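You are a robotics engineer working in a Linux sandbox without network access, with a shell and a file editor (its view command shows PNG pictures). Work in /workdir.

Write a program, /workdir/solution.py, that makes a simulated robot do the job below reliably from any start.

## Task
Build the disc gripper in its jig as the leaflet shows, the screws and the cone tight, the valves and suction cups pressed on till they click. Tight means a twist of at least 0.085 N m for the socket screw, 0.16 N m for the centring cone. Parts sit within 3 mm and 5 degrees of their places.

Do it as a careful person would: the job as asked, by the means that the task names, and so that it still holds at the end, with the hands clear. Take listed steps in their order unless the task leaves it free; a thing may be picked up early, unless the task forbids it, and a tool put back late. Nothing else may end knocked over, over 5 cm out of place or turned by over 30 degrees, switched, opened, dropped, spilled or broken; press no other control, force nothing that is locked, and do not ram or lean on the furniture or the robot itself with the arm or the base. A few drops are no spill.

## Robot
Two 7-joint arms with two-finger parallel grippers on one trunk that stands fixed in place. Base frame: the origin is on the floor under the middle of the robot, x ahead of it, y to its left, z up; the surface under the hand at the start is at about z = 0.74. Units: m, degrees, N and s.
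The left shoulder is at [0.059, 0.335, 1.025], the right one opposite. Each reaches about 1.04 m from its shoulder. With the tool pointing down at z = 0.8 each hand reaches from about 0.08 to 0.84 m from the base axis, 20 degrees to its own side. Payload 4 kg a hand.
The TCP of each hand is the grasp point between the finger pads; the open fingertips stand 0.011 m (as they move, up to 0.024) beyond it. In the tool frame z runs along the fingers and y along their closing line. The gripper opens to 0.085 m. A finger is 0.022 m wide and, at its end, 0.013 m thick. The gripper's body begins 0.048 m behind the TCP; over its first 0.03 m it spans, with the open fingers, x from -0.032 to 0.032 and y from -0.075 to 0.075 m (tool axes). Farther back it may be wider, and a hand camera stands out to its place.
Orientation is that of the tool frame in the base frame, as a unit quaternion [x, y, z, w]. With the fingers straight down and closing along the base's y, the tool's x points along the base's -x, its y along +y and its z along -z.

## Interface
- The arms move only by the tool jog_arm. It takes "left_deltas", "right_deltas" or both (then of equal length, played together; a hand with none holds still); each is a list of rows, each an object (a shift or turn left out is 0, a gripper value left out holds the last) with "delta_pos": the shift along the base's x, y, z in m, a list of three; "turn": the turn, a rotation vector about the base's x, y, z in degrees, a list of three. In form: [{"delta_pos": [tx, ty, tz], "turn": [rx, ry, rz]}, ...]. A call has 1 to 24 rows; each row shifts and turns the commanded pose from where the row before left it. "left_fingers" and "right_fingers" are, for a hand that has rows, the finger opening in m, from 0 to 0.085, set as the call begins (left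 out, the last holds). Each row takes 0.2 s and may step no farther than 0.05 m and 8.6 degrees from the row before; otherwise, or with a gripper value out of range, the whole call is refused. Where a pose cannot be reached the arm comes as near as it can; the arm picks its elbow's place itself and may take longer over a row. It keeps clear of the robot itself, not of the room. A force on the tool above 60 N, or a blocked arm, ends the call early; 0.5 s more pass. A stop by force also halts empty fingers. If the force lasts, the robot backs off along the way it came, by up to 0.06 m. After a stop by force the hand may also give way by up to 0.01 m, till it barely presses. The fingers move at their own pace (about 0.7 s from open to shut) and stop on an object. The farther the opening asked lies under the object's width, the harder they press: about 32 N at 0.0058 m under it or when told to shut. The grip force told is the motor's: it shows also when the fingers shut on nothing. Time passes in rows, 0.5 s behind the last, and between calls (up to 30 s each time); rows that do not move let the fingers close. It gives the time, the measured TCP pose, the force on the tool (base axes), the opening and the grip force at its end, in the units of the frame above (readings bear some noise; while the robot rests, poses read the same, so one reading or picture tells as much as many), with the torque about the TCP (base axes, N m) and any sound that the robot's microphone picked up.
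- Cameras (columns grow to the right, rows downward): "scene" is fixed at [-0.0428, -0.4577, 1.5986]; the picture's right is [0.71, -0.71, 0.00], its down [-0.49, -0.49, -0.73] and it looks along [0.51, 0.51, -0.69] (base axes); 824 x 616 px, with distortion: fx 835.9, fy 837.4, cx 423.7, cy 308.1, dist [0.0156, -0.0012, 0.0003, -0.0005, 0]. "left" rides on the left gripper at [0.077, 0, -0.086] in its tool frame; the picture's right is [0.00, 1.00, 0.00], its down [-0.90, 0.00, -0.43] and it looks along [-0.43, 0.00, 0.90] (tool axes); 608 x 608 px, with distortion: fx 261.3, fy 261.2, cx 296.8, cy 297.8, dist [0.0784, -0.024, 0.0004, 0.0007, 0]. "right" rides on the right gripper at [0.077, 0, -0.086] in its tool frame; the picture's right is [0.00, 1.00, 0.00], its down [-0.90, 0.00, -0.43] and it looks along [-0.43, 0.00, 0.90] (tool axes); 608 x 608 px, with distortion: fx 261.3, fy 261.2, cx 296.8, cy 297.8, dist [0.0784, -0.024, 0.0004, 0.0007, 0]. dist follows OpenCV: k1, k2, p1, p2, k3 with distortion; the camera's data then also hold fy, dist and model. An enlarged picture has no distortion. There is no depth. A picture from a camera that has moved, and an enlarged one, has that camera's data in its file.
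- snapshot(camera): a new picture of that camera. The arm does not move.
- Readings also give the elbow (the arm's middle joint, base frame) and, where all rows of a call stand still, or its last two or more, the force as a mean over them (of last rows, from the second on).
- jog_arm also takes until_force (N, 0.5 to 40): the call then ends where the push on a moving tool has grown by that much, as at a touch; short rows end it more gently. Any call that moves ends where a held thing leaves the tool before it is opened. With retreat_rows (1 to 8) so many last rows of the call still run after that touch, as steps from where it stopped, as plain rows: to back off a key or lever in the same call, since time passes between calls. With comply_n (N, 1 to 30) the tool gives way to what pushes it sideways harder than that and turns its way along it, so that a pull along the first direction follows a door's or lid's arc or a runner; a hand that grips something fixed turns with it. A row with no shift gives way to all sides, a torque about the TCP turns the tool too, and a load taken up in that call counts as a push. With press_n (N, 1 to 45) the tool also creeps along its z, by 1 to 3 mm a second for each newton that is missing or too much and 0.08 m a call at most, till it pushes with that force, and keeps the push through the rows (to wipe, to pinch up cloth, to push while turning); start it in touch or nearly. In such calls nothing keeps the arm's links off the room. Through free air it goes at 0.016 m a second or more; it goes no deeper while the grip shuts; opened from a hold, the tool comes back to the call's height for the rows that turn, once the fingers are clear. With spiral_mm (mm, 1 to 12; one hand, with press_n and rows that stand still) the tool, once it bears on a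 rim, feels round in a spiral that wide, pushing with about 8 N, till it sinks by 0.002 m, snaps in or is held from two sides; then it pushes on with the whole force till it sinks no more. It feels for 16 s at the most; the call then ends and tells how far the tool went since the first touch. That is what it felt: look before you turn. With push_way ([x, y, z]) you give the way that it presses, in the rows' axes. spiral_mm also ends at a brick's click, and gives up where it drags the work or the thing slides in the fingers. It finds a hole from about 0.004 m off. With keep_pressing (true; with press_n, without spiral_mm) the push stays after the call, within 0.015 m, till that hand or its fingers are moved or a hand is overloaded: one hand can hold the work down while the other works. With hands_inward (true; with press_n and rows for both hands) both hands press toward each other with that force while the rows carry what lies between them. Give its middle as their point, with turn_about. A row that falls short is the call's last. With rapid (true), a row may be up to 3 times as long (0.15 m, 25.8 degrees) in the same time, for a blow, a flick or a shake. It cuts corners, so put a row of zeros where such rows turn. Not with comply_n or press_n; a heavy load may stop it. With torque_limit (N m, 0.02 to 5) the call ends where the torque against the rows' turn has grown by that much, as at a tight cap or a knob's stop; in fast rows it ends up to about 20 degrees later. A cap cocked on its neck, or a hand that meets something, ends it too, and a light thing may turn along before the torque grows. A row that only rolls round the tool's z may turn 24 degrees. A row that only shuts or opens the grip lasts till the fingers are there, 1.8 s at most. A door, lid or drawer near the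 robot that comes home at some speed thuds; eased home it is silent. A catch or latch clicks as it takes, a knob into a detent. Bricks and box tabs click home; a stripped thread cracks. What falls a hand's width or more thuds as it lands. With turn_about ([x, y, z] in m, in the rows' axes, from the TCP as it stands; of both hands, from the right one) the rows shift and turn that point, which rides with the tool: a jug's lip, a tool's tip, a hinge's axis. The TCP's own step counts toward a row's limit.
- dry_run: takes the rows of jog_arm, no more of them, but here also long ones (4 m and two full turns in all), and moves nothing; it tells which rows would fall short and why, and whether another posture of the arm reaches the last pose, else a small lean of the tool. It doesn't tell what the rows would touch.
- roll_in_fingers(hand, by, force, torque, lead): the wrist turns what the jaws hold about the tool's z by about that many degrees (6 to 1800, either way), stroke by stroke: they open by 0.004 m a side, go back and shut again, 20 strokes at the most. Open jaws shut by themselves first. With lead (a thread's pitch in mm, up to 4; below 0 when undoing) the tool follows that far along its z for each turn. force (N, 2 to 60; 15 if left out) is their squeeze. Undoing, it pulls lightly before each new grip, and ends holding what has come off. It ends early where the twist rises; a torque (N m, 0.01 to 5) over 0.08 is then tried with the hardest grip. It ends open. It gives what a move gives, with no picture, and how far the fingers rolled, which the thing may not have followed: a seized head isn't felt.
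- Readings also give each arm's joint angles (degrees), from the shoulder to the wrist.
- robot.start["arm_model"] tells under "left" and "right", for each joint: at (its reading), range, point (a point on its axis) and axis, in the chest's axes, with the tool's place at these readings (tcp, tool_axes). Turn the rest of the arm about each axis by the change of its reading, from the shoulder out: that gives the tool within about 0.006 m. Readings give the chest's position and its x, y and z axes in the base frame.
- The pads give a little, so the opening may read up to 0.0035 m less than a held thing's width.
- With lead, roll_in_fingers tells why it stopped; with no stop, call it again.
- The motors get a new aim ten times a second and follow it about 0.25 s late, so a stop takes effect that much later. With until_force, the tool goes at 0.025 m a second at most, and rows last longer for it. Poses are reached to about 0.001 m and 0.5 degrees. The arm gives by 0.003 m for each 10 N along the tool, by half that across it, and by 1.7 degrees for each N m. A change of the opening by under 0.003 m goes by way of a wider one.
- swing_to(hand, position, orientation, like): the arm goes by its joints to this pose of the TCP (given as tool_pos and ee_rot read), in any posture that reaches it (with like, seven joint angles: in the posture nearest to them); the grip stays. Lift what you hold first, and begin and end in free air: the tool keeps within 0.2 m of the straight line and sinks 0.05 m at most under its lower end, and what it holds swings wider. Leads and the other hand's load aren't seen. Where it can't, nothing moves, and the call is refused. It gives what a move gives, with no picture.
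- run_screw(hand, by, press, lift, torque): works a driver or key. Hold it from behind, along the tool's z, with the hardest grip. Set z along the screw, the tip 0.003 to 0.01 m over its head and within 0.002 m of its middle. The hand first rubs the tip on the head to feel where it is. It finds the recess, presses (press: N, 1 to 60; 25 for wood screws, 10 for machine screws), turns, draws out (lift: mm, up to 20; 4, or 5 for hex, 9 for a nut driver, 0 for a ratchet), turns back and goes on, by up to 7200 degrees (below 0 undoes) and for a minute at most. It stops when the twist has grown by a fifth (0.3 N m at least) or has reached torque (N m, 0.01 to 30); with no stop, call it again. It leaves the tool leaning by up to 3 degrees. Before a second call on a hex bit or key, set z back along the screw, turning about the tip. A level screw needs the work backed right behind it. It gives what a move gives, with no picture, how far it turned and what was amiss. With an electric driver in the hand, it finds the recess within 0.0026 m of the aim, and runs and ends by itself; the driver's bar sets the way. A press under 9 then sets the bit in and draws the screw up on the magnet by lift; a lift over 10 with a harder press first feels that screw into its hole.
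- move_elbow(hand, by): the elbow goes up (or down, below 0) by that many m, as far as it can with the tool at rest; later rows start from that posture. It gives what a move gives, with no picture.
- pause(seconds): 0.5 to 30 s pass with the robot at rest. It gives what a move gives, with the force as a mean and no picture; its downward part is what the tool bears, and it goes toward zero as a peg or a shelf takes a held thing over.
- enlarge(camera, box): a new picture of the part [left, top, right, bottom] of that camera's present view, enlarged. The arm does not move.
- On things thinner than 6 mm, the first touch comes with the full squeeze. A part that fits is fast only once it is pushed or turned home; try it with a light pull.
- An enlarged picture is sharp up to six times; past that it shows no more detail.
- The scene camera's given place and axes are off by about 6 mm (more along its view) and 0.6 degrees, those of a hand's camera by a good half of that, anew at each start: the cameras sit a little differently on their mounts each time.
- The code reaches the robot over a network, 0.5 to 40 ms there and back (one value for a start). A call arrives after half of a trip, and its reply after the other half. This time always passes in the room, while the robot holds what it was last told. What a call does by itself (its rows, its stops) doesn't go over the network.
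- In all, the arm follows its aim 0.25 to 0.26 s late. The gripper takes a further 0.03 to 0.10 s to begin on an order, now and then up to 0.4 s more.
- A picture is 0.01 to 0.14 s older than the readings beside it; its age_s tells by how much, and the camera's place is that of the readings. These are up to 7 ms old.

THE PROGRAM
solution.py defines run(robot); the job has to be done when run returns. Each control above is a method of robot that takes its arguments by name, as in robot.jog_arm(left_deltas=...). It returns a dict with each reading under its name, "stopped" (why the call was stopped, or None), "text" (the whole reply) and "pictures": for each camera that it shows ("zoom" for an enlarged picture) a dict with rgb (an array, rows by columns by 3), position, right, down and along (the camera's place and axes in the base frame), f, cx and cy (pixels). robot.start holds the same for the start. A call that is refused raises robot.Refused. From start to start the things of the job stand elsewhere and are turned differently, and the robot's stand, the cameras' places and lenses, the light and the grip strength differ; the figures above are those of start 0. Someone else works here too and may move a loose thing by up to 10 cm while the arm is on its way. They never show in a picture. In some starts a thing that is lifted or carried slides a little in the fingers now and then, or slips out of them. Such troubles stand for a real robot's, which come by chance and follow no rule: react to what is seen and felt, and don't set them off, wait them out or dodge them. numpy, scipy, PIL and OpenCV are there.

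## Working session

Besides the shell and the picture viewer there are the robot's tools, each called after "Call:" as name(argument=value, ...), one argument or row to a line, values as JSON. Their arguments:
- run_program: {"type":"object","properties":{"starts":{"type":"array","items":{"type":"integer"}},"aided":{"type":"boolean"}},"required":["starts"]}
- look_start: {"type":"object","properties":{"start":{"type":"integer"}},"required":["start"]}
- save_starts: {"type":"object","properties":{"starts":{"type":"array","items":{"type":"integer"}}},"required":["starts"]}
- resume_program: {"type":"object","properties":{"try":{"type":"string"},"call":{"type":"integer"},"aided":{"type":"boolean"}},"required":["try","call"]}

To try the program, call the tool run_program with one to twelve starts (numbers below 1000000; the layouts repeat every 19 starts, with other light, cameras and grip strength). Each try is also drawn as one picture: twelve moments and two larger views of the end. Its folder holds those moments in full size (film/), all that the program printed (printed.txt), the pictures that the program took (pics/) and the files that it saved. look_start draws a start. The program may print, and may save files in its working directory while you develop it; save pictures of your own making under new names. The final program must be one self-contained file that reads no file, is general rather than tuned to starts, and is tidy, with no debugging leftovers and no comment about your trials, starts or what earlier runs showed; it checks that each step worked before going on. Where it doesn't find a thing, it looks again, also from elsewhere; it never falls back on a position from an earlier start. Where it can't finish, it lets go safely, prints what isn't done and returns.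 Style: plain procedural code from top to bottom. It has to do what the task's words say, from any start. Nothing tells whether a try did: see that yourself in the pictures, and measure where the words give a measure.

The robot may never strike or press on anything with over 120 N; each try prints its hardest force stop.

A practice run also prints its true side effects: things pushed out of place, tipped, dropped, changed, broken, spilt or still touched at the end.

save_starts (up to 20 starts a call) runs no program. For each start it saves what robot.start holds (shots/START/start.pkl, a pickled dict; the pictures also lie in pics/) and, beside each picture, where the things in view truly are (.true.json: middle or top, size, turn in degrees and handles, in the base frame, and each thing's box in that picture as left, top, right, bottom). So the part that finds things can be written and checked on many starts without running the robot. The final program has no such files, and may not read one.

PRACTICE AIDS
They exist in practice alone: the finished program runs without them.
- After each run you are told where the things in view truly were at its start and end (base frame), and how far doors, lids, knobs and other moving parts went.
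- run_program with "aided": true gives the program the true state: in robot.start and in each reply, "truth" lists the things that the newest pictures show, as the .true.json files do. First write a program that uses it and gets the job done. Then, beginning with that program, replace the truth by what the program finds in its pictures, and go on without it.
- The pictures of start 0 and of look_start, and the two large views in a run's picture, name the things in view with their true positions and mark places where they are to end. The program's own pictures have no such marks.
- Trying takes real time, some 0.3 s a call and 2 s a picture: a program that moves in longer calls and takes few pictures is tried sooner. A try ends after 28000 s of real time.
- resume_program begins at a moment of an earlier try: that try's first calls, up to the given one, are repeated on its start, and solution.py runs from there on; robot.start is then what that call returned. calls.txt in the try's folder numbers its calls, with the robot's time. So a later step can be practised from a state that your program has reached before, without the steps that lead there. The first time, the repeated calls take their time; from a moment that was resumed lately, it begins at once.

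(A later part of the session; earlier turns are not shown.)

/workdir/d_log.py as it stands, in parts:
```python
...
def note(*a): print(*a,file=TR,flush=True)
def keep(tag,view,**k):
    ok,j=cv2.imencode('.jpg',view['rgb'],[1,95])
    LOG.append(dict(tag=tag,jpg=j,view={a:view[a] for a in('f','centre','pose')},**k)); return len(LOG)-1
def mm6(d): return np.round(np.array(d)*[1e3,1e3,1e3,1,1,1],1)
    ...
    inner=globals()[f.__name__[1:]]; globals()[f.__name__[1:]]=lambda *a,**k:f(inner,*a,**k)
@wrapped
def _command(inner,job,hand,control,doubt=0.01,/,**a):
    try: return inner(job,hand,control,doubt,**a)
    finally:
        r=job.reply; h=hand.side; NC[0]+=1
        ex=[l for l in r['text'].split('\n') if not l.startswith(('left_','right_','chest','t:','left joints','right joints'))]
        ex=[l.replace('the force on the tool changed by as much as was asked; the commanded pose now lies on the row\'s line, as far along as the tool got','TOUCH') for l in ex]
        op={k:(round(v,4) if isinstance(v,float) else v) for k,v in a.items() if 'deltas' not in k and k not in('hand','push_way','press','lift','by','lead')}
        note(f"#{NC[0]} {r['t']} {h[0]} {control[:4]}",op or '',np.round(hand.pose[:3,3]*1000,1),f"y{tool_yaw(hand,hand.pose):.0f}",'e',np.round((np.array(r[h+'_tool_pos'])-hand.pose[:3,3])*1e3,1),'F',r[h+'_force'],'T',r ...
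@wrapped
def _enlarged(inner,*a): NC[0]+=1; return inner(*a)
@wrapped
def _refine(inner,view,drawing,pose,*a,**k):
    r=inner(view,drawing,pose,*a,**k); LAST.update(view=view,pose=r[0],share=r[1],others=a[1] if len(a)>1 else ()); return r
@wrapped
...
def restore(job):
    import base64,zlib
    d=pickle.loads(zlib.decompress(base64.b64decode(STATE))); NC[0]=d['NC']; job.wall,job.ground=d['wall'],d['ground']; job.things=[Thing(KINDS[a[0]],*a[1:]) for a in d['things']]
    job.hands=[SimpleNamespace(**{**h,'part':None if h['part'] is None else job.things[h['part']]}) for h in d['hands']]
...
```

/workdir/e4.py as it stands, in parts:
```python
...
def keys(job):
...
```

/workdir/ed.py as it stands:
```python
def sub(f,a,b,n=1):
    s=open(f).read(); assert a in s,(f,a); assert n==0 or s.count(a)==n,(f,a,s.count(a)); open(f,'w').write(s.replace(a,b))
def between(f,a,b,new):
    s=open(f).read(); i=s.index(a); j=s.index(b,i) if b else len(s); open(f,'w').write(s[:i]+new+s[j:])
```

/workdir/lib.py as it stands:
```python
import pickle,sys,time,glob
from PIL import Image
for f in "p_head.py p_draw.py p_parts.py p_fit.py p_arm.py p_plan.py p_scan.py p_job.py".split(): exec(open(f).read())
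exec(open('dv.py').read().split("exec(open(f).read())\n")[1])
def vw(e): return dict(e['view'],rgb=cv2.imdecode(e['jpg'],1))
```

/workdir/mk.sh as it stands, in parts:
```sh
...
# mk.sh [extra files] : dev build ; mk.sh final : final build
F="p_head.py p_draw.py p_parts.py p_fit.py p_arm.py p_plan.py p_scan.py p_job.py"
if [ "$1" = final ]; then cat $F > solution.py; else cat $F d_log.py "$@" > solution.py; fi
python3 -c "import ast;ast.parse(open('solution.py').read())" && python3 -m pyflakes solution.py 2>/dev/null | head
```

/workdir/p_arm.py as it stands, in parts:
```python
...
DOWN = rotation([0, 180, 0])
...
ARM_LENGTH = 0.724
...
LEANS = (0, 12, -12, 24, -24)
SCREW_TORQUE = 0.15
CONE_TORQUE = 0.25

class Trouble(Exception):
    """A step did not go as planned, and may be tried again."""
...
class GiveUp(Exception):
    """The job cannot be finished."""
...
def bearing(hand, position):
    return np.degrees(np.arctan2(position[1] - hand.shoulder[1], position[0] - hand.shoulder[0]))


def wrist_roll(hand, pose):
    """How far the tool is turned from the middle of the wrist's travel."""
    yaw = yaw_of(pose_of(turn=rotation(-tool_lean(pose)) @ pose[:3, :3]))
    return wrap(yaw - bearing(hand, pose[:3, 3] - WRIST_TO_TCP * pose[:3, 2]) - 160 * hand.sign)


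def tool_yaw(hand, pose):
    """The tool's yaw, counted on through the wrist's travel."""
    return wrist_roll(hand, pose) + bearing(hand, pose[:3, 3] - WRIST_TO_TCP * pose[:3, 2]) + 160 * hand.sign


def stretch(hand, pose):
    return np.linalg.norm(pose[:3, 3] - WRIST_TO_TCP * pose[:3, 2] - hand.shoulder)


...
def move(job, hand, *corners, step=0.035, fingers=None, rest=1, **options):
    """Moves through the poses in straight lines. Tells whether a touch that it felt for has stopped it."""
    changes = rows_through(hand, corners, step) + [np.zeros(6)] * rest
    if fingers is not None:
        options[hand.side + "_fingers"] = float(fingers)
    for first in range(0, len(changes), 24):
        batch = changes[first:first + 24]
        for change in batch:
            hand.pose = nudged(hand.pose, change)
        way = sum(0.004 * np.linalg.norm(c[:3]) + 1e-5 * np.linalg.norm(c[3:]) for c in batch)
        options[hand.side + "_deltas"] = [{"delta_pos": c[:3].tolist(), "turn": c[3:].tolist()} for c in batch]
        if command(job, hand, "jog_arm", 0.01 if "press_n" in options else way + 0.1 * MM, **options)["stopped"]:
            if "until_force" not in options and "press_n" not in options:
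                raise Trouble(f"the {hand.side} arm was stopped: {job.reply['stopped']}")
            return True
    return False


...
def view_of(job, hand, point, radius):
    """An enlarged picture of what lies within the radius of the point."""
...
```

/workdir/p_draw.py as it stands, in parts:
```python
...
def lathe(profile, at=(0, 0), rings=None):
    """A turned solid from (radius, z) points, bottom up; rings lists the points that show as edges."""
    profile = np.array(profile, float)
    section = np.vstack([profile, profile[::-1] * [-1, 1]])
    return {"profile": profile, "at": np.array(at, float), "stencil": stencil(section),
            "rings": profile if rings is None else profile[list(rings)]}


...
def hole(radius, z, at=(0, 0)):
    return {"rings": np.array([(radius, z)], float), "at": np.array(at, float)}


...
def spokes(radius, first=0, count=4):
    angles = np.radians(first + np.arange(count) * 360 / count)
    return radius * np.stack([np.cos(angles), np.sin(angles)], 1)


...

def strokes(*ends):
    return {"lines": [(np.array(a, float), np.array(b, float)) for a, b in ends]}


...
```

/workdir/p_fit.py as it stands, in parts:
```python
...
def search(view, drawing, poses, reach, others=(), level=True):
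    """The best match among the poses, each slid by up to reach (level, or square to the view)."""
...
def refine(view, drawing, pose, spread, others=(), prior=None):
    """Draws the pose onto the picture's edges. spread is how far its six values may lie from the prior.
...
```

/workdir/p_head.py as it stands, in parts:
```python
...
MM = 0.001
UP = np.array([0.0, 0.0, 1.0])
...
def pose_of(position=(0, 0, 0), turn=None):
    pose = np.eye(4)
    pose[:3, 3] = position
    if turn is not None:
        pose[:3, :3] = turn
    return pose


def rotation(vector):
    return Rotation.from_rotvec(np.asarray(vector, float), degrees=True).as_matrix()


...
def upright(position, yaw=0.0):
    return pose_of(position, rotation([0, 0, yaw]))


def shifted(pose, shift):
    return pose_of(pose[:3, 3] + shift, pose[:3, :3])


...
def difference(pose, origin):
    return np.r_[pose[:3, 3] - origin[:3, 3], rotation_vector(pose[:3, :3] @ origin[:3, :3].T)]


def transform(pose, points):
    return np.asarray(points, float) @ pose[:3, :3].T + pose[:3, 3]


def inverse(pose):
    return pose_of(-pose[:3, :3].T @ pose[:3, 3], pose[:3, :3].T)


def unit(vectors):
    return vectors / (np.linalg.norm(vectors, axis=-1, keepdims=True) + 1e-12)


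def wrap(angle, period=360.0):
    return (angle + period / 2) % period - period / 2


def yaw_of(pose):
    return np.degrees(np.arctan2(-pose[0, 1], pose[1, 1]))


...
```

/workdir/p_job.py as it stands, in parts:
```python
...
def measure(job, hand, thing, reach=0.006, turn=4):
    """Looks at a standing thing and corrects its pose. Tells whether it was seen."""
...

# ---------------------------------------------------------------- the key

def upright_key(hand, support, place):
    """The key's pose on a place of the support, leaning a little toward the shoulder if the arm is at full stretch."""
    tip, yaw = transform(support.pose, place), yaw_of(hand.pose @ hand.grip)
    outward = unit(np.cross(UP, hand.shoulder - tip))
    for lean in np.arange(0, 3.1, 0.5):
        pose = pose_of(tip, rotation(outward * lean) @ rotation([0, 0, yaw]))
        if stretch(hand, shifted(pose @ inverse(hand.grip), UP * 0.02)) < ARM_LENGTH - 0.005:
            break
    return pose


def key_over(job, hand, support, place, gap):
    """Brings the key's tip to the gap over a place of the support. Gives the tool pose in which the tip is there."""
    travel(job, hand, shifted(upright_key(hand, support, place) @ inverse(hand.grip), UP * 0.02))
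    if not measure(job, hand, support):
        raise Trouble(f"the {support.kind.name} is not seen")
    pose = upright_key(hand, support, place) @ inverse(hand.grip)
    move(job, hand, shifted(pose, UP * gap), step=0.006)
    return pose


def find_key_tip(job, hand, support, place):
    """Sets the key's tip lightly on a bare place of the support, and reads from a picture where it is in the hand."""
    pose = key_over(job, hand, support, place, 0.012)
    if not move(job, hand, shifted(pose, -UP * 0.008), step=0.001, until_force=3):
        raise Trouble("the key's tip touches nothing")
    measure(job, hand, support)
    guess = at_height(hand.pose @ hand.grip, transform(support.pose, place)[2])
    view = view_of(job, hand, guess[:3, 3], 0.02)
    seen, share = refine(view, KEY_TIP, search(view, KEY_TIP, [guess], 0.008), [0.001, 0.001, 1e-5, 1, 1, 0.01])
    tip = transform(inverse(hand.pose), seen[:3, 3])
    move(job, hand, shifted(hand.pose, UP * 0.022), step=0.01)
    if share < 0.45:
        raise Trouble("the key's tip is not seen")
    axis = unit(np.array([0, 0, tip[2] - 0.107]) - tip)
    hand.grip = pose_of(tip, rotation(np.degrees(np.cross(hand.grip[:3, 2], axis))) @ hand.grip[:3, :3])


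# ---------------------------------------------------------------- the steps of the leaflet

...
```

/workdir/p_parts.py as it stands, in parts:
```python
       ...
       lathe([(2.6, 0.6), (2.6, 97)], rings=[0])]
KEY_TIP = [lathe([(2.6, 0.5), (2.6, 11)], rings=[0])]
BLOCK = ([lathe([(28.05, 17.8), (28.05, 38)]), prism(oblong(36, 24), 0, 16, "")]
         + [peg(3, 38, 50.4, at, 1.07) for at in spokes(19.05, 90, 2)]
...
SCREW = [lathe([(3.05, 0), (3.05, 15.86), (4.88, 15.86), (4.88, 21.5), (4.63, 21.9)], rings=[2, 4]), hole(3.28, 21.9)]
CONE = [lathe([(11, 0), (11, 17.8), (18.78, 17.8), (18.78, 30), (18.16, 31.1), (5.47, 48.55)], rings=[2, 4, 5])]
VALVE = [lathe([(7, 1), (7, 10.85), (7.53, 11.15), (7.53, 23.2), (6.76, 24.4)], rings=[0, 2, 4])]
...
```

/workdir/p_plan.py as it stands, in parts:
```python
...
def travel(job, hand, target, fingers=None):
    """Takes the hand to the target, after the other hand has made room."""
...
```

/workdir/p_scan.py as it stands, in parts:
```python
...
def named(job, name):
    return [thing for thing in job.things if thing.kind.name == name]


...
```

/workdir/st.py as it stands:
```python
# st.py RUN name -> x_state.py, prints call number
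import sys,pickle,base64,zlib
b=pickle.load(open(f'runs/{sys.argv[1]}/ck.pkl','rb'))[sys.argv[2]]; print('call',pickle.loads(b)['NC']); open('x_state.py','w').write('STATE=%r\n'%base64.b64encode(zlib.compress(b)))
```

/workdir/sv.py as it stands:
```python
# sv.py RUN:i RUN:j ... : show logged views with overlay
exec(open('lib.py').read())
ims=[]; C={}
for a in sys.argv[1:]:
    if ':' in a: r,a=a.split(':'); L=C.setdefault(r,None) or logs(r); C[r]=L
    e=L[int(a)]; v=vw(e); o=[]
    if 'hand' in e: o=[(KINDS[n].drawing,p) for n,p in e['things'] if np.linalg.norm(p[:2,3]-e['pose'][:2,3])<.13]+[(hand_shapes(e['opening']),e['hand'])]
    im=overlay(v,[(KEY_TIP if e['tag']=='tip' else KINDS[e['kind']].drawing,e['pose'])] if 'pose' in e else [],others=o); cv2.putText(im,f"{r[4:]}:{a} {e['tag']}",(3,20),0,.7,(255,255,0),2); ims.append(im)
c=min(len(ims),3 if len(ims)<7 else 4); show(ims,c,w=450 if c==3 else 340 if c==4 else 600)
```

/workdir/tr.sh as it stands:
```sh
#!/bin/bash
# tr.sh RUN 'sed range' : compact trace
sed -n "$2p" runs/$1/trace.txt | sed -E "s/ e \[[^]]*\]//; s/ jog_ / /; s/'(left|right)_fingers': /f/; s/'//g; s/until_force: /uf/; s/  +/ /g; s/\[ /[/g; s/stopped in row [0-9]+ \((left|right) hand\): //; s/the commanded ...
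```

View /tmp/a.png

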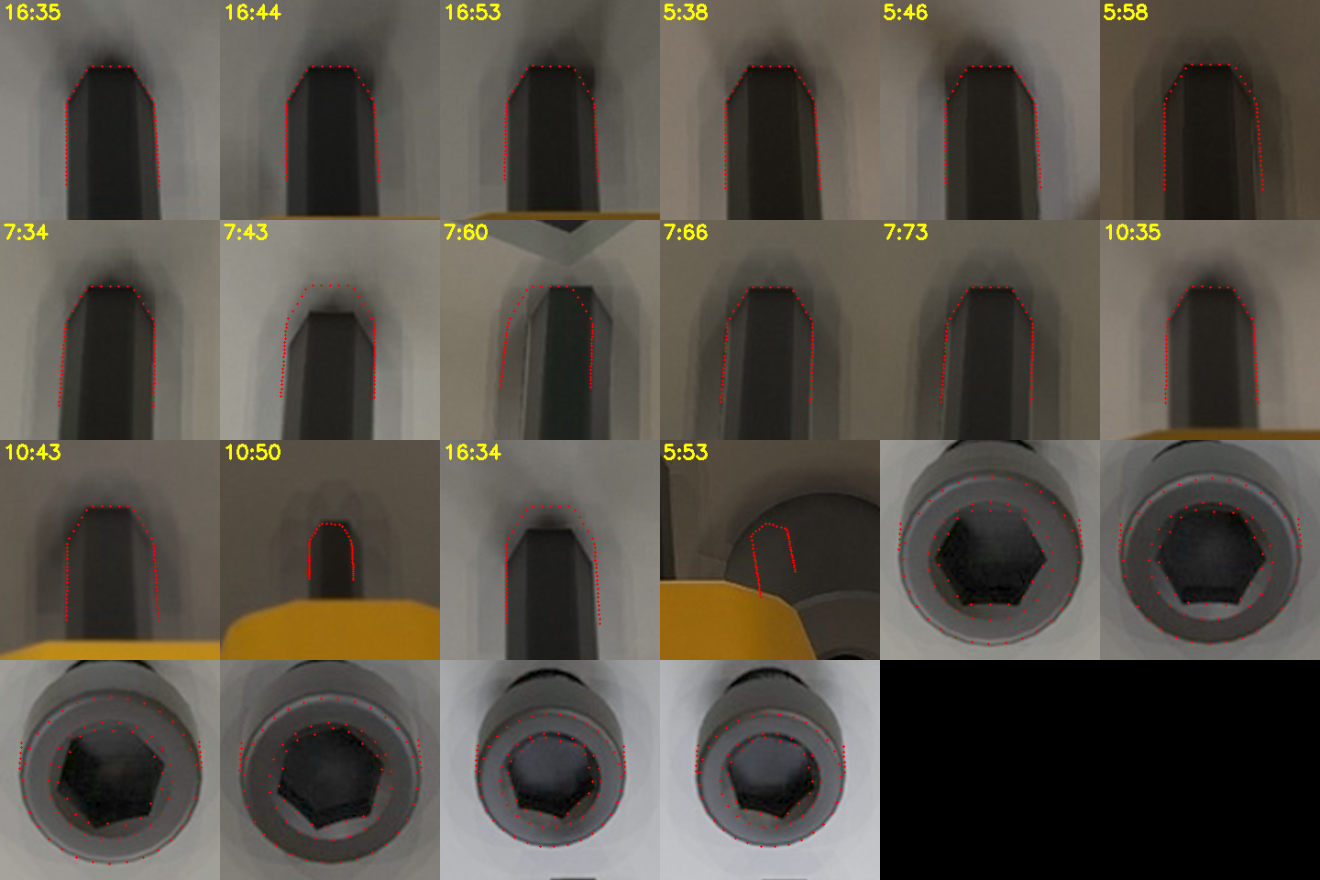

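```bash
cd /workdir && python3 - <<'E'
from ed import *
sub('p_draw.py','''def strokes(*ends):
    return {"lines": [(np.array(a, float), np.array(b, float)) for a, b in ends]}
''','''def strokes(*ends, pieces=1):
    """Straight edges, each of which counts at least as many times as it has pieces."""
    marks = [np.linspace(a, b, pieces + 1) for a, b in ends]
    return {"lines": [line for points in marks for line in zip(points, points[1:])]}
''')
sub('p_parts.py','''KEY_TIP = [lathe([(2.6, 0.5), (2.6, 11)], rings=[0])]
''','''TIP_CORNERS = np.c_[spokes(2.85, -90, 6)[:4], np.full(4, -0.15)]
KEY_TIP = [strokes(*zip(TIP_CORNERS, TIP_CORNERS[1:]), pieces=5),
           strokes(*zip(TIP_CORNERS, TIP_CORNERS - [0, 0, 10]), pieces=3)]
''')
sub('p_parts.py','''CONE = [''','''SCREW_HEAD = [lathe([(4.88, 15.86), (4.88, 21.5), (4.63, 21.9)], rings=[2]), hole(3.28, 21.9),
              strokes(*zip(np.c_[spokes(3, 0, 6), np.full(6, 21.3)], np.c_[spokes(3, 60, 6), np.full(6, 21.3)]), pieces=4)]
CONE = [''')
sub('p_arm.py','''if "until_force" not in options and "press_n" not in options:''','''if not options.keys() & {"until_force", "press_n", "torque_limit"}:''')
between('p_job.py','# ---------------------------------------------------------------- the key','# ---------------------------------------------------------------- the steps','''# ---------------------------------------------------------------- the key

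def tip_of(hand):
    return transform(hand.pose, hand.grip[:3, 3])


def hold_tip_at(hand, tip):
    """Notes where the key's tip is in the tool frame. The key swivels about the middle of its handle."""
    axis = unit(np.array([0, 0, tip[2] - 0.107]) - tip)
    hand.grip = pose_of(tip, rotation(np.degrees(np.cross(hand.grip[:3, 2], axis))) @ hand.grip[:3, :3])


def see_tip(hand, view, reach):
    """Corrects the place of the key's tip in the hand, across the fingers."""
    first = search(view, KEY_TIP, [hand.pose @ pose_of(hand.grip[:3, 3])], reach)
    fits = [refine(view, KEY_TIP, first @ pose_of([x * MM, y * MM, 0]), [0.001, 0.001, 1e-5, 0.3, 0.3, 0.3])
            for x, y in product((0, -1.4, 1.4), (0, -1.2, 1.2))]
    seen, share = max(fits, key=lambda fit: fit[1])
    if share < 0.6:
        raise Trouble("the key's tip is not seen")
    hold_tip_at(hand, transform(inverse(hand.pose), seen[:3, 3]))


def key_at(hand, tip, yaw):
    """The tool pose that has the key upright with its tip at the point; at full stretch it leans toward the shoulder."""
    turn = rotation([0, 0, yaw]) @ DOWN @ rotation(np.degrees(np.cross(hand.grip[:3, 2], -UP)))
    inward = unit(np.cross(UP, hand.shoulder - tip))
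    for lean in np.arange(0, 3.1, 0.25):
        pose = pose_of(tip, rotation(inward * lean) @ turn) @ pose_of(-hand.grip[:3, 3])
        if stretch(hand, shifted(pose, UP * 0.01)) < ARM_LENGTH:
            break
    return pose


def yaw_for(hand, point, roll):
    """The tool's yaw that has the wrist at this roll over the point."""
    return roll + bearing(hand, point) + 160 * hand.sign


def gauge_key(job, hand, plate, place):
    """Sets the key's tip lightly on a bare place of the plate, to learn where it is in the hand."""
    yaw = yaw_for(hand, plate.pose[:3, 3], 120)
    travel(job, hand, key_at(hand, transform(plate.pose, place) + UP * 0.03, yaw))
    if not measure(job, hand, plate):
        raise Trouble("the plate is not seen")
    see_tip(hand, view_of(job, hand, tip_of(hand), 0.025), 0.015)
    move(job, hand, key_at(hand, transform(plate.pose, place) + UP * 0.018, yaw), step=0.006, rest=0)
    if not move(job, hand, shifted(hand.pose, -UP * 0.03), step=0.002, until_force=3):
        raise Trouble("the key's tip touches nothing")
    measure(job, hand, plate)
    sight = tip_of(hand) - transform(hand.pose, hand.mount[:3, 3])
    tip = tip_of(hand) + sight * (transform(plate.pose, place)[2] - tip_of(hand)[2]) / sight[2]
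    hold_tip_at(hand, transform(inverse(hand.pose), tip))
    move(job, hand, shifted(hand.pose, UP * 0.02), step=0.01, rest=0)


def head_of(screw):
    return transform(screw.pose, [0, 0, 0.0219])


def aim_key(job, hand, screw):
    """Brings the key's tip over the screw's recess, their hexagons alike, with the wrist wound back."""
    first = yaw_for(hand, head_of(screw), 130)
    for _ in range(3):
        yaw = first + wrap(yaw_of(screw.pose) + 30 - first, 60)
        over = key_at(hand, head_of(screw) + UP * 0.003, yaw)
        move(job, hand, over @ pose_of([-0.008, 0, 0]), step=0.01, rest=2)
        view = view_of(job, hand, head_of(screw), 0.02)
        see_tip(hand, view, 0.006)
        guesses = [screw.pose @ upright([0, 0, 0], turn) for turn in range(-30, 30, 6)]
        pose, share = refine(view, SCREW_HEAD, search(view, SCREW_HEAD, guesses, 0.004), [0.001, 0.001, 1e-5, 0.3, 0.3, 4])
        if share < 0.5:
            raise Trouble("the screw's head is not seen")
        screw.pose = upright(transform(pose, [0, 0, 0.0219]) - UP * 0.0219, yaw_of(pose))
        twist = wrap(yaw_of(pose) + 30 - yaw, 60)
        if abs(twist) < 12:
            move(job, hand, key_at(hand, head_of(screw) + UP * 0.002, yaw + twist), step=0.004)
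            return
    raise Trouble("the screw does not keep still")


def turn_key(job, hand, angle, pace, sink=0.0, **options):
    """Turns the key about its shaft, by pace degrees a row. Tells whether the twist has stopped it."""
    tip, axis = tip_of(hand), (hand.pose @ hand.grip)[:3, 2]
    shares = np.linspace(0, 1, int(abs(angle) / pace) + 2)[1:]
    poses = [pose_of(tip - axis * sink * s, rotation(axis * angle * s)) @ pose_of(-tip) @ hand.pose for s in shares]
    return move(job, hand, *poses, **options)


def engage(job, hand, screw):
    """Puts the key's tip into the screw's recess."""
    for _ in range(6):
        aim_key(job, hand, screw)
        if not move(job, hand, shifted(hand.pose, -UP * 0.01), step=0.001, until_force=2.5):
            raise Trouble("the key's tip touches nothing")
        sunk = head_of(screw)[2] - tip_of(hand)[2]
        if sunk > RECESS / 2:
            screw.pose = shifted(screw.pose, UP * (RECESS - sunk))
            return
        screw.pose = shifted(screw.pose, -UP * sunk / 2)
        move(job, hand, shifted(hand.pose, UP * 0.003), rest=0)
    raise Trouble("the key finds no recess")


''')
sub('p_arm.py','SCREW_TORQUE = 0.15\n','RECESS = 0.004\nSCREW_TORQUE = 0.15\n')
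between('d_log.py','@wrapped\ndef _find_key_tip','@wrapped\ndef _take_stock','''@wrapped
def _see_tip(inner,hand,view,reach):
    FITS.clear()
    try: inner(hand,view,reach)
    finally:
        p,s=max(FITS,key=lambda f:f[1]); note('  tip',keep('tip',view,pose=p,kind='key'),hand.grip[:3,3]*1e3,round(s,2))
@wrapped
def _aim_key(inner,job,hand,screw):
    p=screw.pose
    try: inner(job,hand,screw)
    finally: note('  head',keep('head',LAST['view'],pose=LAST['pose'],kind='key'),mm6(difference(screw.pose,p)),(head_of(screw)*1e3).round(1),round(LAST['share'],2))
''')
sub('d_log.py',"LAST.update(view=view,","FITS.append(r); del FITS[:-20]; LAST.update(view=view,")
sub('d_log.py',"LAST={}","LAST={}; FITS=[]")
sub('d_log.py',"r['t']} {h[0]} {control[:4]}\",op or '',np.round(hand.pose[:3,3]*1000,1)","r['t']} {h[0]} {control[:4]}\",op or '',np.round((tip_of(hand) if hand.part and hand.part.kind.name=='key' else hand.pose[:3,3])*1000,1)")
sub('sv.py',"KEY_TIP if e['tag']=='tip' else","KEY_TIP if e['tag']=='tip' else SCREW_HEAD if e['tag']=='head' else")
E
cat > x_key.py <<'E'
def build(job):
    restore(job); hand=job.hands[1]; plate=named(job,'plate')[0]
    for screw in named(job,'screw'):
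        place=transform(inverse(plate.pose),screw.pose[:3,3])*[1,1,0]
        gauge_key(job,hand,plate,rotation([0,0,45])@unit(place)*.027+UP*.008)
        screw.pose=plate.pose@upright(unit(place)*.019-UP*.003)
        for k in range(9):
            engage(job,hand,screw); note('   IN',(transform(inverse(plate.pose),tip_of(hand))*1e3).round(1))
            move(job,hand,shifted(hand.pose,-UP*.0012),rest=0)
            y0=tool_yaw(hand,hand.pose); a=-150-wrist_roll(hand,hand.pose)
            st=turn_key(job,hand,a,7,-a/360*MM,torque_limit=.07)
            a=tool_yaw(hand,hand.pose)-y0; screw.pose=shifted(screw.pose@upright([0,0,0],a),UP*a/360*MM); note('   TURNED',a)
            if st:
                for j in range(12):
                    turn_key(job,hand,-2,2,rest=4)
                    if job.reply['right_wrist_torque'][2]>.2: break
            turn_key(job,hand,4,4,rest=0)
            move(job,hand,shifted(hand.pose,UP*.008),step=.003,rest=0)
            if st: break
        move(job,hand,shifted(hand.pose,UP*.015),step=.01,rest=0)
    raise GiveUp('x')
E
python3 st.py 021_start16 held; ./mk.sh x_state.py x_key.py
```

```text
call 105
```

Call:
resume_program(
  try="021_start16",
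  call=105,
)

```text
start 16: the program ran to its end; ended at 807 s after 248 calls; force stops 0; side effects: grip key is still touched; picture: runs/022_start16/film.png
truly, at the start (base frame, m): wrist block middle [0.629, 0.179, 0.765], turned -174.0 degrees; cross plate middle [0.78, 0.321, 0.759], turned -85.0 degrees; coil spring middle [0.657, 0.123, 0.751], turned -124.0 degrees; coil spring middle [0.717, -0.071, 0.751], turned 53.0 degrees; coil spring middle [0.786, -0.041, 0.751], turned 56.0 degrees; coil spring middle [0.593, -0.26, 0.751], turned 166.0 degrees; socket screw middle [0.738, -0.17, 0.775], turned -90.0 degrees; socket screw middle [0.738, -0.21, 0.775], turned -90.0 degrees; centring cone middle [0.642, 0.282, 0.764], turned -11.0 degrees; red air valve middle [0.52, 0.522, 0.752], turned 158.0 degrees; red air valve middle [0.65, 0.44, 0.752], turned 155.0 degrees; red air valve middle [0.717, 0.062, 0.752], turned -82.0 degrees; red air valve middle [0.604, 0.401, 0.752], turned -154.0 degrees; suction cup middle [0.729, 0.186, 0.751], turned -20.0 degrees; suction cup middle [0.667, 0.078, 0.751], turned 110.0 degrees; suction cup middle [0.602, -0.111, 0.751], turned 95.0 degrees
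truly, at the end (base frame, m): wrist block middle [0.618, 0.02, 0.79], turned -90.0 degrees; cross plate middle [0.618, 0.02, 0.822], turned 0.0 degrees; coil spring middle [0.657, 0.123, 0.751], turned -124.0 degrees; coil spring middle [0.717, -0.071, 0.751], turned 53.0 degrees; coil spring middle [0.786, -0.041, 0.751], turned 56.0 degrees; coil spring middle [0.593, -0.26, 0.751], turned 166.0 degrees; socket screw middle [0.618, 0.039, 0.805], turned 5.0 degrees; socket screw middle [0.618, 0.001, 0.805], turned 58.0 degrees; centring cone middle [0.642, 0.282, 0.764], turned -11.0 degrees; red air valve middle [0.52, 0.522, 0.752], turned 158.0 degrees; red air valve middle [0.65, 0.44, 0.752], turned 155.0 degrees; red air valve middle [0.717, 0.062, 0.752], turned -82.0 degrees; red air valve middle [0.604, 0.401, 0.752], turned -154.0 degrees; suction cup middle [0.729, 0.186, 0.751], turned -20.0 degrees; suction cup middle [0.667, 0.078, 0.751], turned 110.0 degrees; suction cup middle [0.602, -0.111, 0.751], turned 95.0 degrees
Not finished: x
```

```bash
cd /workdir && W=150 ./tr.sh 022_start16 '1,105' T | sed -E 's/ o 0.01[0-9]* [0-9.]*//; s/^#[0-9]+ //'
```

```text
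246.9 r [671.7 -94.6 870.3] y-99 F [-0.4, 0.1, -0.5] T [0.03, 0.05, 0.0] 
250.2 r [638. 2.4 850.6] y-8 F [-0.4, -0.2, -1.1] T [-0.03, -0.03, 0.0] 
252.6 r [448.6 -107.7 914.9] y-8 F [-1.3, -0.5, -0.2] T [0.01, -0.01, -0.01] 
256.1 r swin {position: [0.42, -0.3, 1.05], orientation: [0.2588190451025207, 0.9659258262890682, -1.584809575715882e-17, 5.914589856893348e-17],
260.9 r [635.7 2.2 843.2] y-8 F [1.3, -0.3, -0.5] T [-0.02, 0.06, -0.02] 
 measure plate 0 [-0. -1.6 0.6 0.1 -0.2 -1.3] [616.9 18.8 803.8] 0.86 
 tip 1 [0.55 -0.35 104.99] 0.69
266.8 r [636.2 0. 830. ] y-8 F [-0.4, -0.6, -0.3] T [0.03, 0.01, 0.01] 
269.1 r {uf3} [636.2 -0.7 818.6] y-8 F [-0.2, -0.3, 0.7] T [-0.03, 0.02, 0.01] [TOUCH]
 measure plate 2 [0.1 1.3 -0.6 0.1 -0.2 0. ] [617. 20.2 803.3] 0.87 
275.1 r [639. -1. 831.5] y-8 F [0.4, -0.3, -0.7] T [0.01, 0.02, 0.05] 
276.5 r [625.1 1.3 825.1] y0 F [-0.3, -0.2, -0.3] T [0.0, -0.02, 0.01] 
 tip 3 [-2.12 -0.16 112.16] 0.87
278.6 r [625. 2. 825.1] y19 F [-0.4, -0.8, -0.3] T [0.04, -0.01, 0.02] 
 tip 4 [-2.12 -0.13 112.16] 0.86
280.1 r [617.5 0.8 824.2] y19 F [0.7, -0.2, -0.2] T [-0.01, 0.05, 0.0] 
 head 5 [0.3 -0.4 -0. 0.2 0.4 18.9] [617.5 0.8 822.2] 0.78
282.5 r {uf2.5} [617.5 0.8 819.6] y19 F [-1.0, 0.2, 1.2] T [0.0, 0.0, 0.01] [TOUCH]
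 IN [-19.5 -0.6 16.3]
283.3 r [617.5 0.8 818.4] y19 F [-0.5, 0.0, 1.8] T [-0.03, 0.02, 0.0] 
288.8 r {torque_limit: 0.07} [617.4 0.4 819.8] y-148 F [-0.7, -0.6, 1.8] T [0.01, 0.13, 0.01] 
293.3 r {torque_limit: 0.07} [617.8 0.5 819.7] y-280 F [-1.2, 1.3, 0.4] T [0.12, 0.02, 0.01] 
 TURNED -298.8687370204377
294.2 r [617.8 0.5 819.7] y-276 F [0.8, 0.6, 1.3] T [0.13, -0.01, 0.0] 
295.6 r [617.8 0.5 827.7] y-276 F [0.0, 0.3, -0.6] T [-0.01, 0.04, 0.02] 
300.9 r [621.3 0.6 825.1] y-93 F [0.9, -0.1, -0.1] T [0.0, 0.03, -0.01] 
304.8 r [626.3 4.4 824.1] y20 F [0.7, -0.1, -0.7] T [0.02, 0.03, -0.02] 
 tip 6 [-2.16 0.03 112.16] 0.86
306.7 r [618.2 1. 824.8] y21 F [-0.3, 0.1, -0.1] T [-0.01, 0.01, -0.03] 
 head 7 [0.6 0.2 0. 0. 0. 0.7] [618.2 1. 822.8] 0.8
309.1 r {uf2.5} [618.2 1. 818.5] y21 F [0.3, -1.0, -0.3] T [-0.04, -0.06, -0.02] [TOUCH]
 IN [-19.2 -1.2 15.2]
309.8 r [618.2 1. 817.3] y21 F [0.9, -0.7, 2.6] T [-0.06, -0.04, 0.0] 
315.3 r {torque_limit: 0.07} [617.8 1.2 817.7] y-147 F [-0.4, -0.3, 1.8] T [-0.07, -0.03, 0.01] 
319.8 r {torque_limit: 0.07} [617.7 1.5 817.5] y-279 F [0.6, 0.0, 1.3] T [-0.01, -0.02, -0.02] 
 TURNED -300.44471394740174
320.8 r [617.7 1.5 817.5] y-275 F [0.2, 0.6, 0.2] T [0.03, -0.01, -0.01] 
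322.1 r [617.7 1.5 825.5] y-275 F [0.1, 0.4, 0.5] T [0.05, -0.02, -0.02] 
327.4 r [619.7 -0.1 826.9] y-93 F [0.3, -0.3, -0.5] T [0.02, 0.02, -0.01] 
331.4 r [625.6 4.1 826.3] y20 F [-0.3, -0.3, -0.9] T [-0.02, -0.03, 0.01] 
 tip 8 [-2.18 0.06 112.16] 0.86
333.2 r [617.9 1. 823.7] y21 F [0.1, 0.7, -0.5] T [-0.01, 0.01, -0.04] 
 head 9 [-0.2 0. 0. 0. 0. 0.9] [617.9 1. 821.7] 0.73
334.9 r {uf2.5} [617.9 1. 821.1] y21 F [0.2, -0.8, -2.1] T [-0.1, 0.01, 0.03] [TOUCH]
335.7 r [617.9 1. 824.1] y21 F [0.6, -0.3, -0.2] T [0.02, 0.03, 0.0] 
336.8 r [625.4 3.9 824.2] y21 F [-0.9, -0.3, 0.3] T [-0.02, -0.03, -0.01] 
 tip 10 [-2.19 0.05 112.16] 0.86
338.7 r [617.5 0.8 824.5] y28 F [-0.1, -0.2, -0.2] T [-0.01, -0.01, 0.01] 
 head 11 [-0.6 -0.3 0. 0. 0. 6.3] [617.4 0.7 821.4] 0.7
341.4 r {uf2.5} [617.5 0.8 818.4] y28 F [0.7, -0.1, 1.5] T [0.0, -0.02, -0.02] [TOUCH]
 IN [-19.4 -0.6 15.1]
342.1 r [617.5 0.8 817.2] y28 F [0.8, 1.3, 1.8] T [0.02, -0.04, 0.0] 
347.5 r {torque_limit: 0.07} [617.1 0.5 817.8] y-140 F [0.6, -1.2, 1.1] T [-0.06, -0.06, 0.01] 
352.3 r {torque_limit: 0.07} [618. 0.8 818.1] y-279 F [-0.5, 0.0, -0.5] T [-0.05, 0.0, -0.01] 
 TURNED -307.0773334564683
353.2 r [618. 0.8 818.1] y-275 F [0.1, 0.4, 0.5] T [0.03, 0.0, -0.03] 
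354.5 r [618. 0.8 826.1] y-275 F [0.7, 0.6, -0.1] T [-0.01, -0.02, 0.0] 
359.9 r [620.2 0.8 824.4] y-87 F [0.0, -1.0, -0.1] T [0.03, -0.01, -0.04] 
363.6 r [625.1 4.1 825.3] y21 F [-0.5, -1.2, 0.2] T [0.04, -0.04, 0.02] 
 tip 12 [-2.19 0.08 112.16] 0.86
365.4 r [617.1 1.2 823.6] y21 F [-0.3, -0.2, -1.6] T [0.01, 0.0, -0.03] 
 head 13 [-0.3 0.5 0. 0. 0. 0.7] [617.1 1.2 821.6] 0.75
367.5 r {uf2.5} [617.1 1.2 820.9] y21 F [1.3, 0.9, -0.6] T [0.02, -0.14, 0.0] [TOUCH]
368.2 r [617.1 1.2 823.9] y21 F [1.2, -0.2, -0.6] T [0.0, 0.0, 0.0] 
369.4 r [624.5 4.1 824.1] y21 F [0.0, 0.0, -1.2] T [0.02, -0.01, 0.01] 
 tip 14 [-2.26 0.07 112.13] 0.85
370.9 r [619.1 1.6 823.5] y28 F [0.1, -0.3, -0.7] T [-0.02, -0.03, -0.03] 
 head 15 [2.3 -0. 0. 0. 0. 6.5] [619.3 1.1 821.2] 0.73
373.3 r {uf2.5} [619.1 1.6 819.3] y28 F [-0.8, 0.3, 1.0] T [0.01, 0.02, -0.03] [TOUCH]
374.1 r [619.1 1.6 822.3] y28 F [0.1, 0.5, -1.4] T [-0.01, 0.01, 0.0] 
375.2 r [626.4 4.9 823.1] y28 F [0.3, -0.2, -0.8] T [0.03, -0.03, 0.0] 
 tip 16 [-2.2 0.07 112.13] 0.89
376.7 r [619.4 2.2 822.2] y33 F [0.6, -0.5, -0.7] T [0.01, 0.0, -0.02] 
 head 17 [0.1 1. 0. 0. 0. 5.1] [619.4 2.2 820.2] 0.82
378.6 r {uf2.5} [619.4 2.2 817.9] y33 F [-0.3, 0.6, 0.2] T [-0.01, 0.08, 0.0] [TOUCH]
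 IN [-18.1 -2.5 14.5]
379.4 r [619.4 2.2 816.7] y33 F [-1.3, 0.3, 2.3] T [-0.08, 0.16, 0.0] 
384.9 r {torque_limit: 0.07} [617.9 -0.2 817.6] y-134 F [-1.2, -0.9, 3.8] T [-0.11, 0.16, 0.06] 
389.8 r {torque_limit: 0.07} [617.7 1.4 816.2] y-279 F [-1.1, -0.9, 2.7] T [-0.03, 0.15, -0.02] 
 TURNED -312.44315703577695
390.8 r [617.7 1.4 816.2] y-275 F [-1.0, -0.2, 2.7] T [-0.02, 0.07, 0.02] 
392.1 r [617.7 1.4 824.2] y-275 F [0.5, 0.5, 0.6] T [0.01, -0.01, 0.0] 
397.6 r [622.3 -0.4 824.8] y-92 F [0.0, -0.3, 0.2] T [0.03, -0.02, -0.01] 
401.5 r [627.6 4.3 824.2] y21 F [-0.1, -0.4, 0.2] T [0.0, -0.02, -0.02] 
 tip 18 [-2.17 0.07 112.13] 0.86
403.4 r [618.8 0.8 823. ] y21 F [-0.4, 0.5, -0.7] T [0.02, 0.01, 0.0] 
 head 19 [-0.7 -1.4 0. 0. 0. 0.8] [618.8 0.8 821. ] 0.73
405.7 r {uf2.5} [618.8 0.8 818.7] y21 F [0.1, 0.2, -0.2] T [0.0, -0.05, 0.0] [TOUCH]
 IN [-19.5 -1.8 15.3]
406.4 r [618.8 0.8 817.5] y21 F [0.7, 0.2, 1.5] T [0.06, -0.11, 0.0] 
411.9 r {torque_limit: 0.07} [618.1 2. 818.7] y-146 F [-0.1, 1.0, 1.1] T [0.09, 0.03, -0.02] 
416.5 r {torque_limit: 0.07} [617.7 1.9 818.9] y-279 F [0.8, -0.3, -0.9] T [0.11, -0.13, -0.02] 
 TURNED -300.7361136598495
417.6 r [617.7 1.9 818.9] y-275 F [1.8, 1.6, 0.6] T [0.2, -0.16, 0.0] 
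418.9 r [617.7 1.9 826.9] y-275 F [0.4, -0.2, -0.3] T [-0.03, -0.02, -0.04] 
424.4 r [621.7 -3. 824.3] y-93 F [-0.2, 0.1, 1.0] T [-0.02, -0.01, -0.03] 
428.3 r [625.1 1.3 823. ] y20 F [-0.2, -0.1, -0.3] T [0.0, 0.0, -0.03] 
 tip 20 [-2.22 0.01 112.13] 0.85
429.8 r [617.5 1. 823.8] y27 F [0.2, -0.2, -0.2] T [-0.01, -0.04, -0.01] 
 head 21 [-1.3 0.2 -0. 0. 0. 6.6] [617.5 1. 821.8] 0.83
432.8 r {uf2.5} [617.5 1. 816.6] y27 F [0.1, 0.2, 1.0] T [0.06, -0.03, 0.02] [TOUCH]
 IN [-19.3 -0.6 13.2]
433.5 r [617.5 1. 815.4] y27 F [0.0, 0.3, 2.2] T [0.01, 0.02, 0.01] 
439.0 r {torque_limit: 0.07} [617.5 1.3 815.6] y-140 F [0.3, -0.8, 3.2] T [0.03, 0.04, 0.03] 
443.7 r {torque_limit: 0.07} [618.7 0.3 814.7] y-279 F [-1.2, 0.7, 3.3] T [0.04, 0.0, -0.02] 
```

```bash
cd /workdir && W=150 ./tr.sh 022_start16 '106,$' T | sed -E 's/ o 0.01[0-9]* [0-9.]*//; s/^#[0-9]+ //' | grep -v "^[0-9.]* r \[.*\] y-*[0-9]* F.*XX" | awk '/IN|TURNED|stop|twist|torque ag|measure|head/ || (flag>0) {print; flag--} /twist|torque ag|turn has/ {flag=14}' | cut -c1-140 | head -90; python3 sv.py 022_start16:5 9 11 13 15 17
```

```text
 TURNED -306.592959676944
 head 23 [-0.1 0.7 0. 0. 0. 0.7] [617.4 1.7 819.7] 0.69
 head 25 [1. 0.2 0. 0. 0. -5.4] [618.5 1.9 819.6] 0.66
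 IN [-18.9 -1.4 14.1]
 TURNED -295.162079053112
 head 27 [-0.7 -1.6 -0. 0. 0. 6.2] [617.7 0.2 820.6] 0.79
 IN [-20. -0.8 11.1]
 TURNED -143.44848683286625
 measure plate 28 [0.3 -1. -0.4 0. -0. -1.6] [617.3 19.1 802.8] 0.89 
 measure plate 30 [-0.1 -0. 1.4 0. 0. 0. ] [617.2 19.1 804.3] 0.9 
 head 34 [-0.5 0.2 -0. 0.1 0.4 30.7] [618.4 38.3 823.1] 0.79
 IN [19.1 -0.8 15.1]
 TURNED -246.4613632205795
 head 36 [0.6 1.5 0. 0. 0. -5.6] [618.9 39.7 822.7] 0.68
 head 39 [-0.5 -0.6 0. 0. 0. 16.5] [618.5 39.1 822.3] 0.8
 IN [20. -0.9 14. ]
 TURNED -250.76471117591666
 head 41 [-0.3 1.5 0. 0. 0. 6.6] [618.2 40.6 821.5] 0.8
 IN [21.4 -0.6 13.8]
 TURNED -305.61505730583366
 head 43 [0.2 -1.7 0. 0. 0. 6.9] [618.4 38.9 821.2] 0.75
 IN [19.7 -0.8 13.1]
 TURNED -307.54376733045655
 head 45 [0.9 1.2 0. 0. 0. 0.6] [619.2 40.1 820.5] 0.78
 head 48 [-1.1 -0.3 0. 0. 0. 10.9] [618.1 39.8 820. ] 0.81
 IN [20.6 -0.5 13. ]
 TURNED -251.93062232977906
 head 50 [-0.6 -0.2 0. 0. 0. -5.7] [617.5 39.6 820.5] 0.66
 IN [20.4 0.1 14.3]
 TURNED -293.5462698840364
 head 52 [-0.8 0.1 0. 0. 0. 0.4] [616.7 39.7 821.7] 0.73
 IN [20.5 0.9 12.7]
 TURNED -300.2867570006121
 head 54 [0.7 -0.2 0. 0. 0. -12. ] [617.5 39.5 820. ] 0.66
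 IN [20.4 0.1 13. ]
 TURNED -288.20532396499095
 head 56 [-1.3 -0.2 -0. 0. 0. -5.7] [616.2 39.3 820.4] 0.72
 IN [20.1 1.4 12.7]
 TURNED -126.2013977790653
```

View /tmp/a.png

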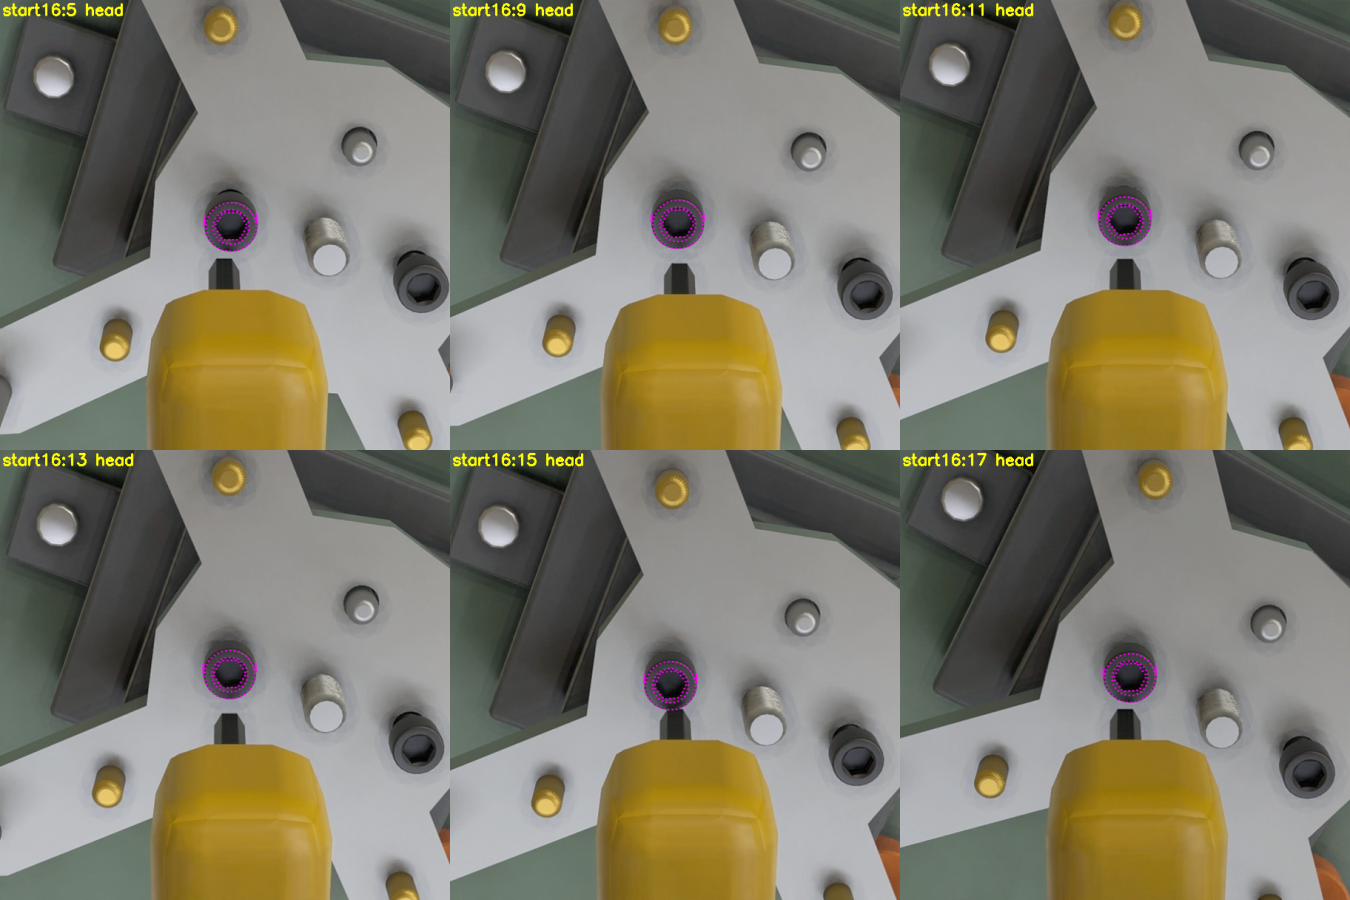

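```bash
cd /workdir && W=190 ./tr.sh 022_start16 '106,$' T | sed -E 's/ o 0.01[0-9]* [0-9.]*//; s/^#[0-9]+ //' | grep -B3 -A15 -E "TURNED -(143|126)" | cut -c1-170
```

```text
 IN [-20. -0.8 11.1]
492.8 r [617.7 0.2 813.3] y27 F [0.7, 0.3, 2.1] T [-0.02, -0.05, -0.01] 
498.0 r {torque_limit: 0.07} [616.7 1.2 814. ] y-117 F [0.6, -0.5, 0.3] T [0.09, 0.02, 0.0] [the torque grew by the amount asked; ]
 TURNED -143.44848683286625
499.7 r [616.8 1.3 814. ] y-118 F [0.8, 0.8, 0.0] T [0.02, 0.0, -0.01] 
501.4 r [616.8 1.3 814. ] y-120 F [-0.2, 0.2, -0.7] T [0.07, 0.17, 0.11] 
503.2 r [616.8 1.3 814. ] y-122 F [-0.8, 0.1, 0.1] T [-0.04, 0.16, 0.11] 
504.9 r [616.8 1.3 814. ] y-124 F [-1.5, 0.7, -0.6] T [-0.05, 0.15, 0.1] 
506.6 r [616.8 1.3 814. ] y-126 F [0.0, 0.7, 0.1] T [-0.01, 0.1, 0.13] 
508.4 r [616.8 1.3 814. ] y-128 F [0.2, 0.8, -0.2] T [-0.02, 0.0, 0.13] 
510.1 r [616.8 1.3 814. ] y-130 F [-0.8, 0.6, 1.2] T [0.0, 0.03, 0.14] 
511.9 r [616.8 1.3 814. ] y-132 F [0.4, 0.7, 0.5] T [-0.03, -0.02, 0.19] 
513.6 r [616.8 1.3 814. ] y-134 F [0.2, 0.6, -0.3] T [-0.03, -0.04, 0.21] 
514.5 r [616.8 1.3 814. ] y-130 F [-0.3, 0.7, -0.4] T [0.07, 0.04, 0.01] 
515.9 r [616.8 1.3 822. ] y-130 F [0.2, 0.2, -0.3] T [0.02, -0.03, -0.04] 
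516.9 r [616.8 1.3 837. ] y-130 F [0.2, -0.1, -0.2] T [0.01, 0.01, -0.01] 
522.2 r [598.9 38.4 839.7] y-8 F [0.4, 0.4, -0.1] T [0.01, -0.03, 0.02] 
 measure plate 28 [0.3 -1. -0.4 0. -0. -1.6] [617.3 19.1 802.8] 0.89 
 tip 29 [-2.3 0.04 112.06] 0.8
--
 IN [20.1 1.4 12.7]
773.2 r [616.2 39.3 815.7] y18 F [-0.1, 1.2, 2.0] T [0.05, 0.02, -0.05] 
777.9 r {torque_limit: 0.07} [618.2 38.9 815.7] y-108 F [0.1, 0.8, -1.0] T [-0.03, -0.01, 0.01] [the torque grew by the amount asked; ]
 TURNED -126.2013977790653
779.6 r [618.3 38.8 815.7] y-110 F [0.6, 0.8, 0.1] T [0.13, 0.02, 0.03] 
781.4 r [618.3 38.8 815.7] y-112 F [0.8, 0.3, -0.4] T [0.07, -0.01, 0.02] 
783.1 r [618.3 38.8 815.7] y-114 F [1.8, 0.7, -0.2] T [0.1, -0.17, 0.08] 
784.9 r [618.3 38.8 815.7] y-116 F [1.9, 0.7, 0.2] T [-0.01, -0.12, 0.12] 
786.6 r [618.3 38.8 815.7] y-118 F [0.8, 0.4, -2.5] T [0.01, 0.0, 0.12] 
788.3 r [618.3 38.8 815.7] y-120 F [0.8, 0.4, 0.2] T [-0.02, -0.01, 0.15] 
790.1 r [618.3 38.8 815.7] y-122 F [1.3, 0.4, -0.1] T [0.01, 0.02, 0.17] 
791.8 r [618.3 38.8 815.7] y-124 F [0.4, 0.2, 1.1] T [-0.02, 0.03, 0.19] 
793.5 r [618.3 38.8 815.7] y-126 F [0.1, 0.0, -0.6] T [-0.06, -0.01, 0.19] 
795.3 r [618.3 38.8 815.7] y-128 F [2.3, -0.5, -0.2] T [0.0, -0.1, 0.23] 
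796.2 r [618.3 38.8 815.7] y-124 F [1.4, 0.3, -0.1] T [0.09, -0.12, 0.0] 
797.5 r [618.3 38.8 823.7] y-124 F [0.1, 0.0, -0.2] T [-0.01, 0.02, 0.01] 
798.5 r [618.3 38.8 838.7] y-124 F [0.0, -0.1, -0.2] T [-0.04, 0.03, 0.01] 
799.5 l [330. 470. 980.] y75 F [-0.5, -0.1, -1.3] T [-0.01, 0.0, 0.04] o 0.0765 0.0 
805.3 r [357.7 -419. 864.7] y-80 F [-0.1, 0.5, 0.0] T [0.0, 0.0, 0.01] 
```

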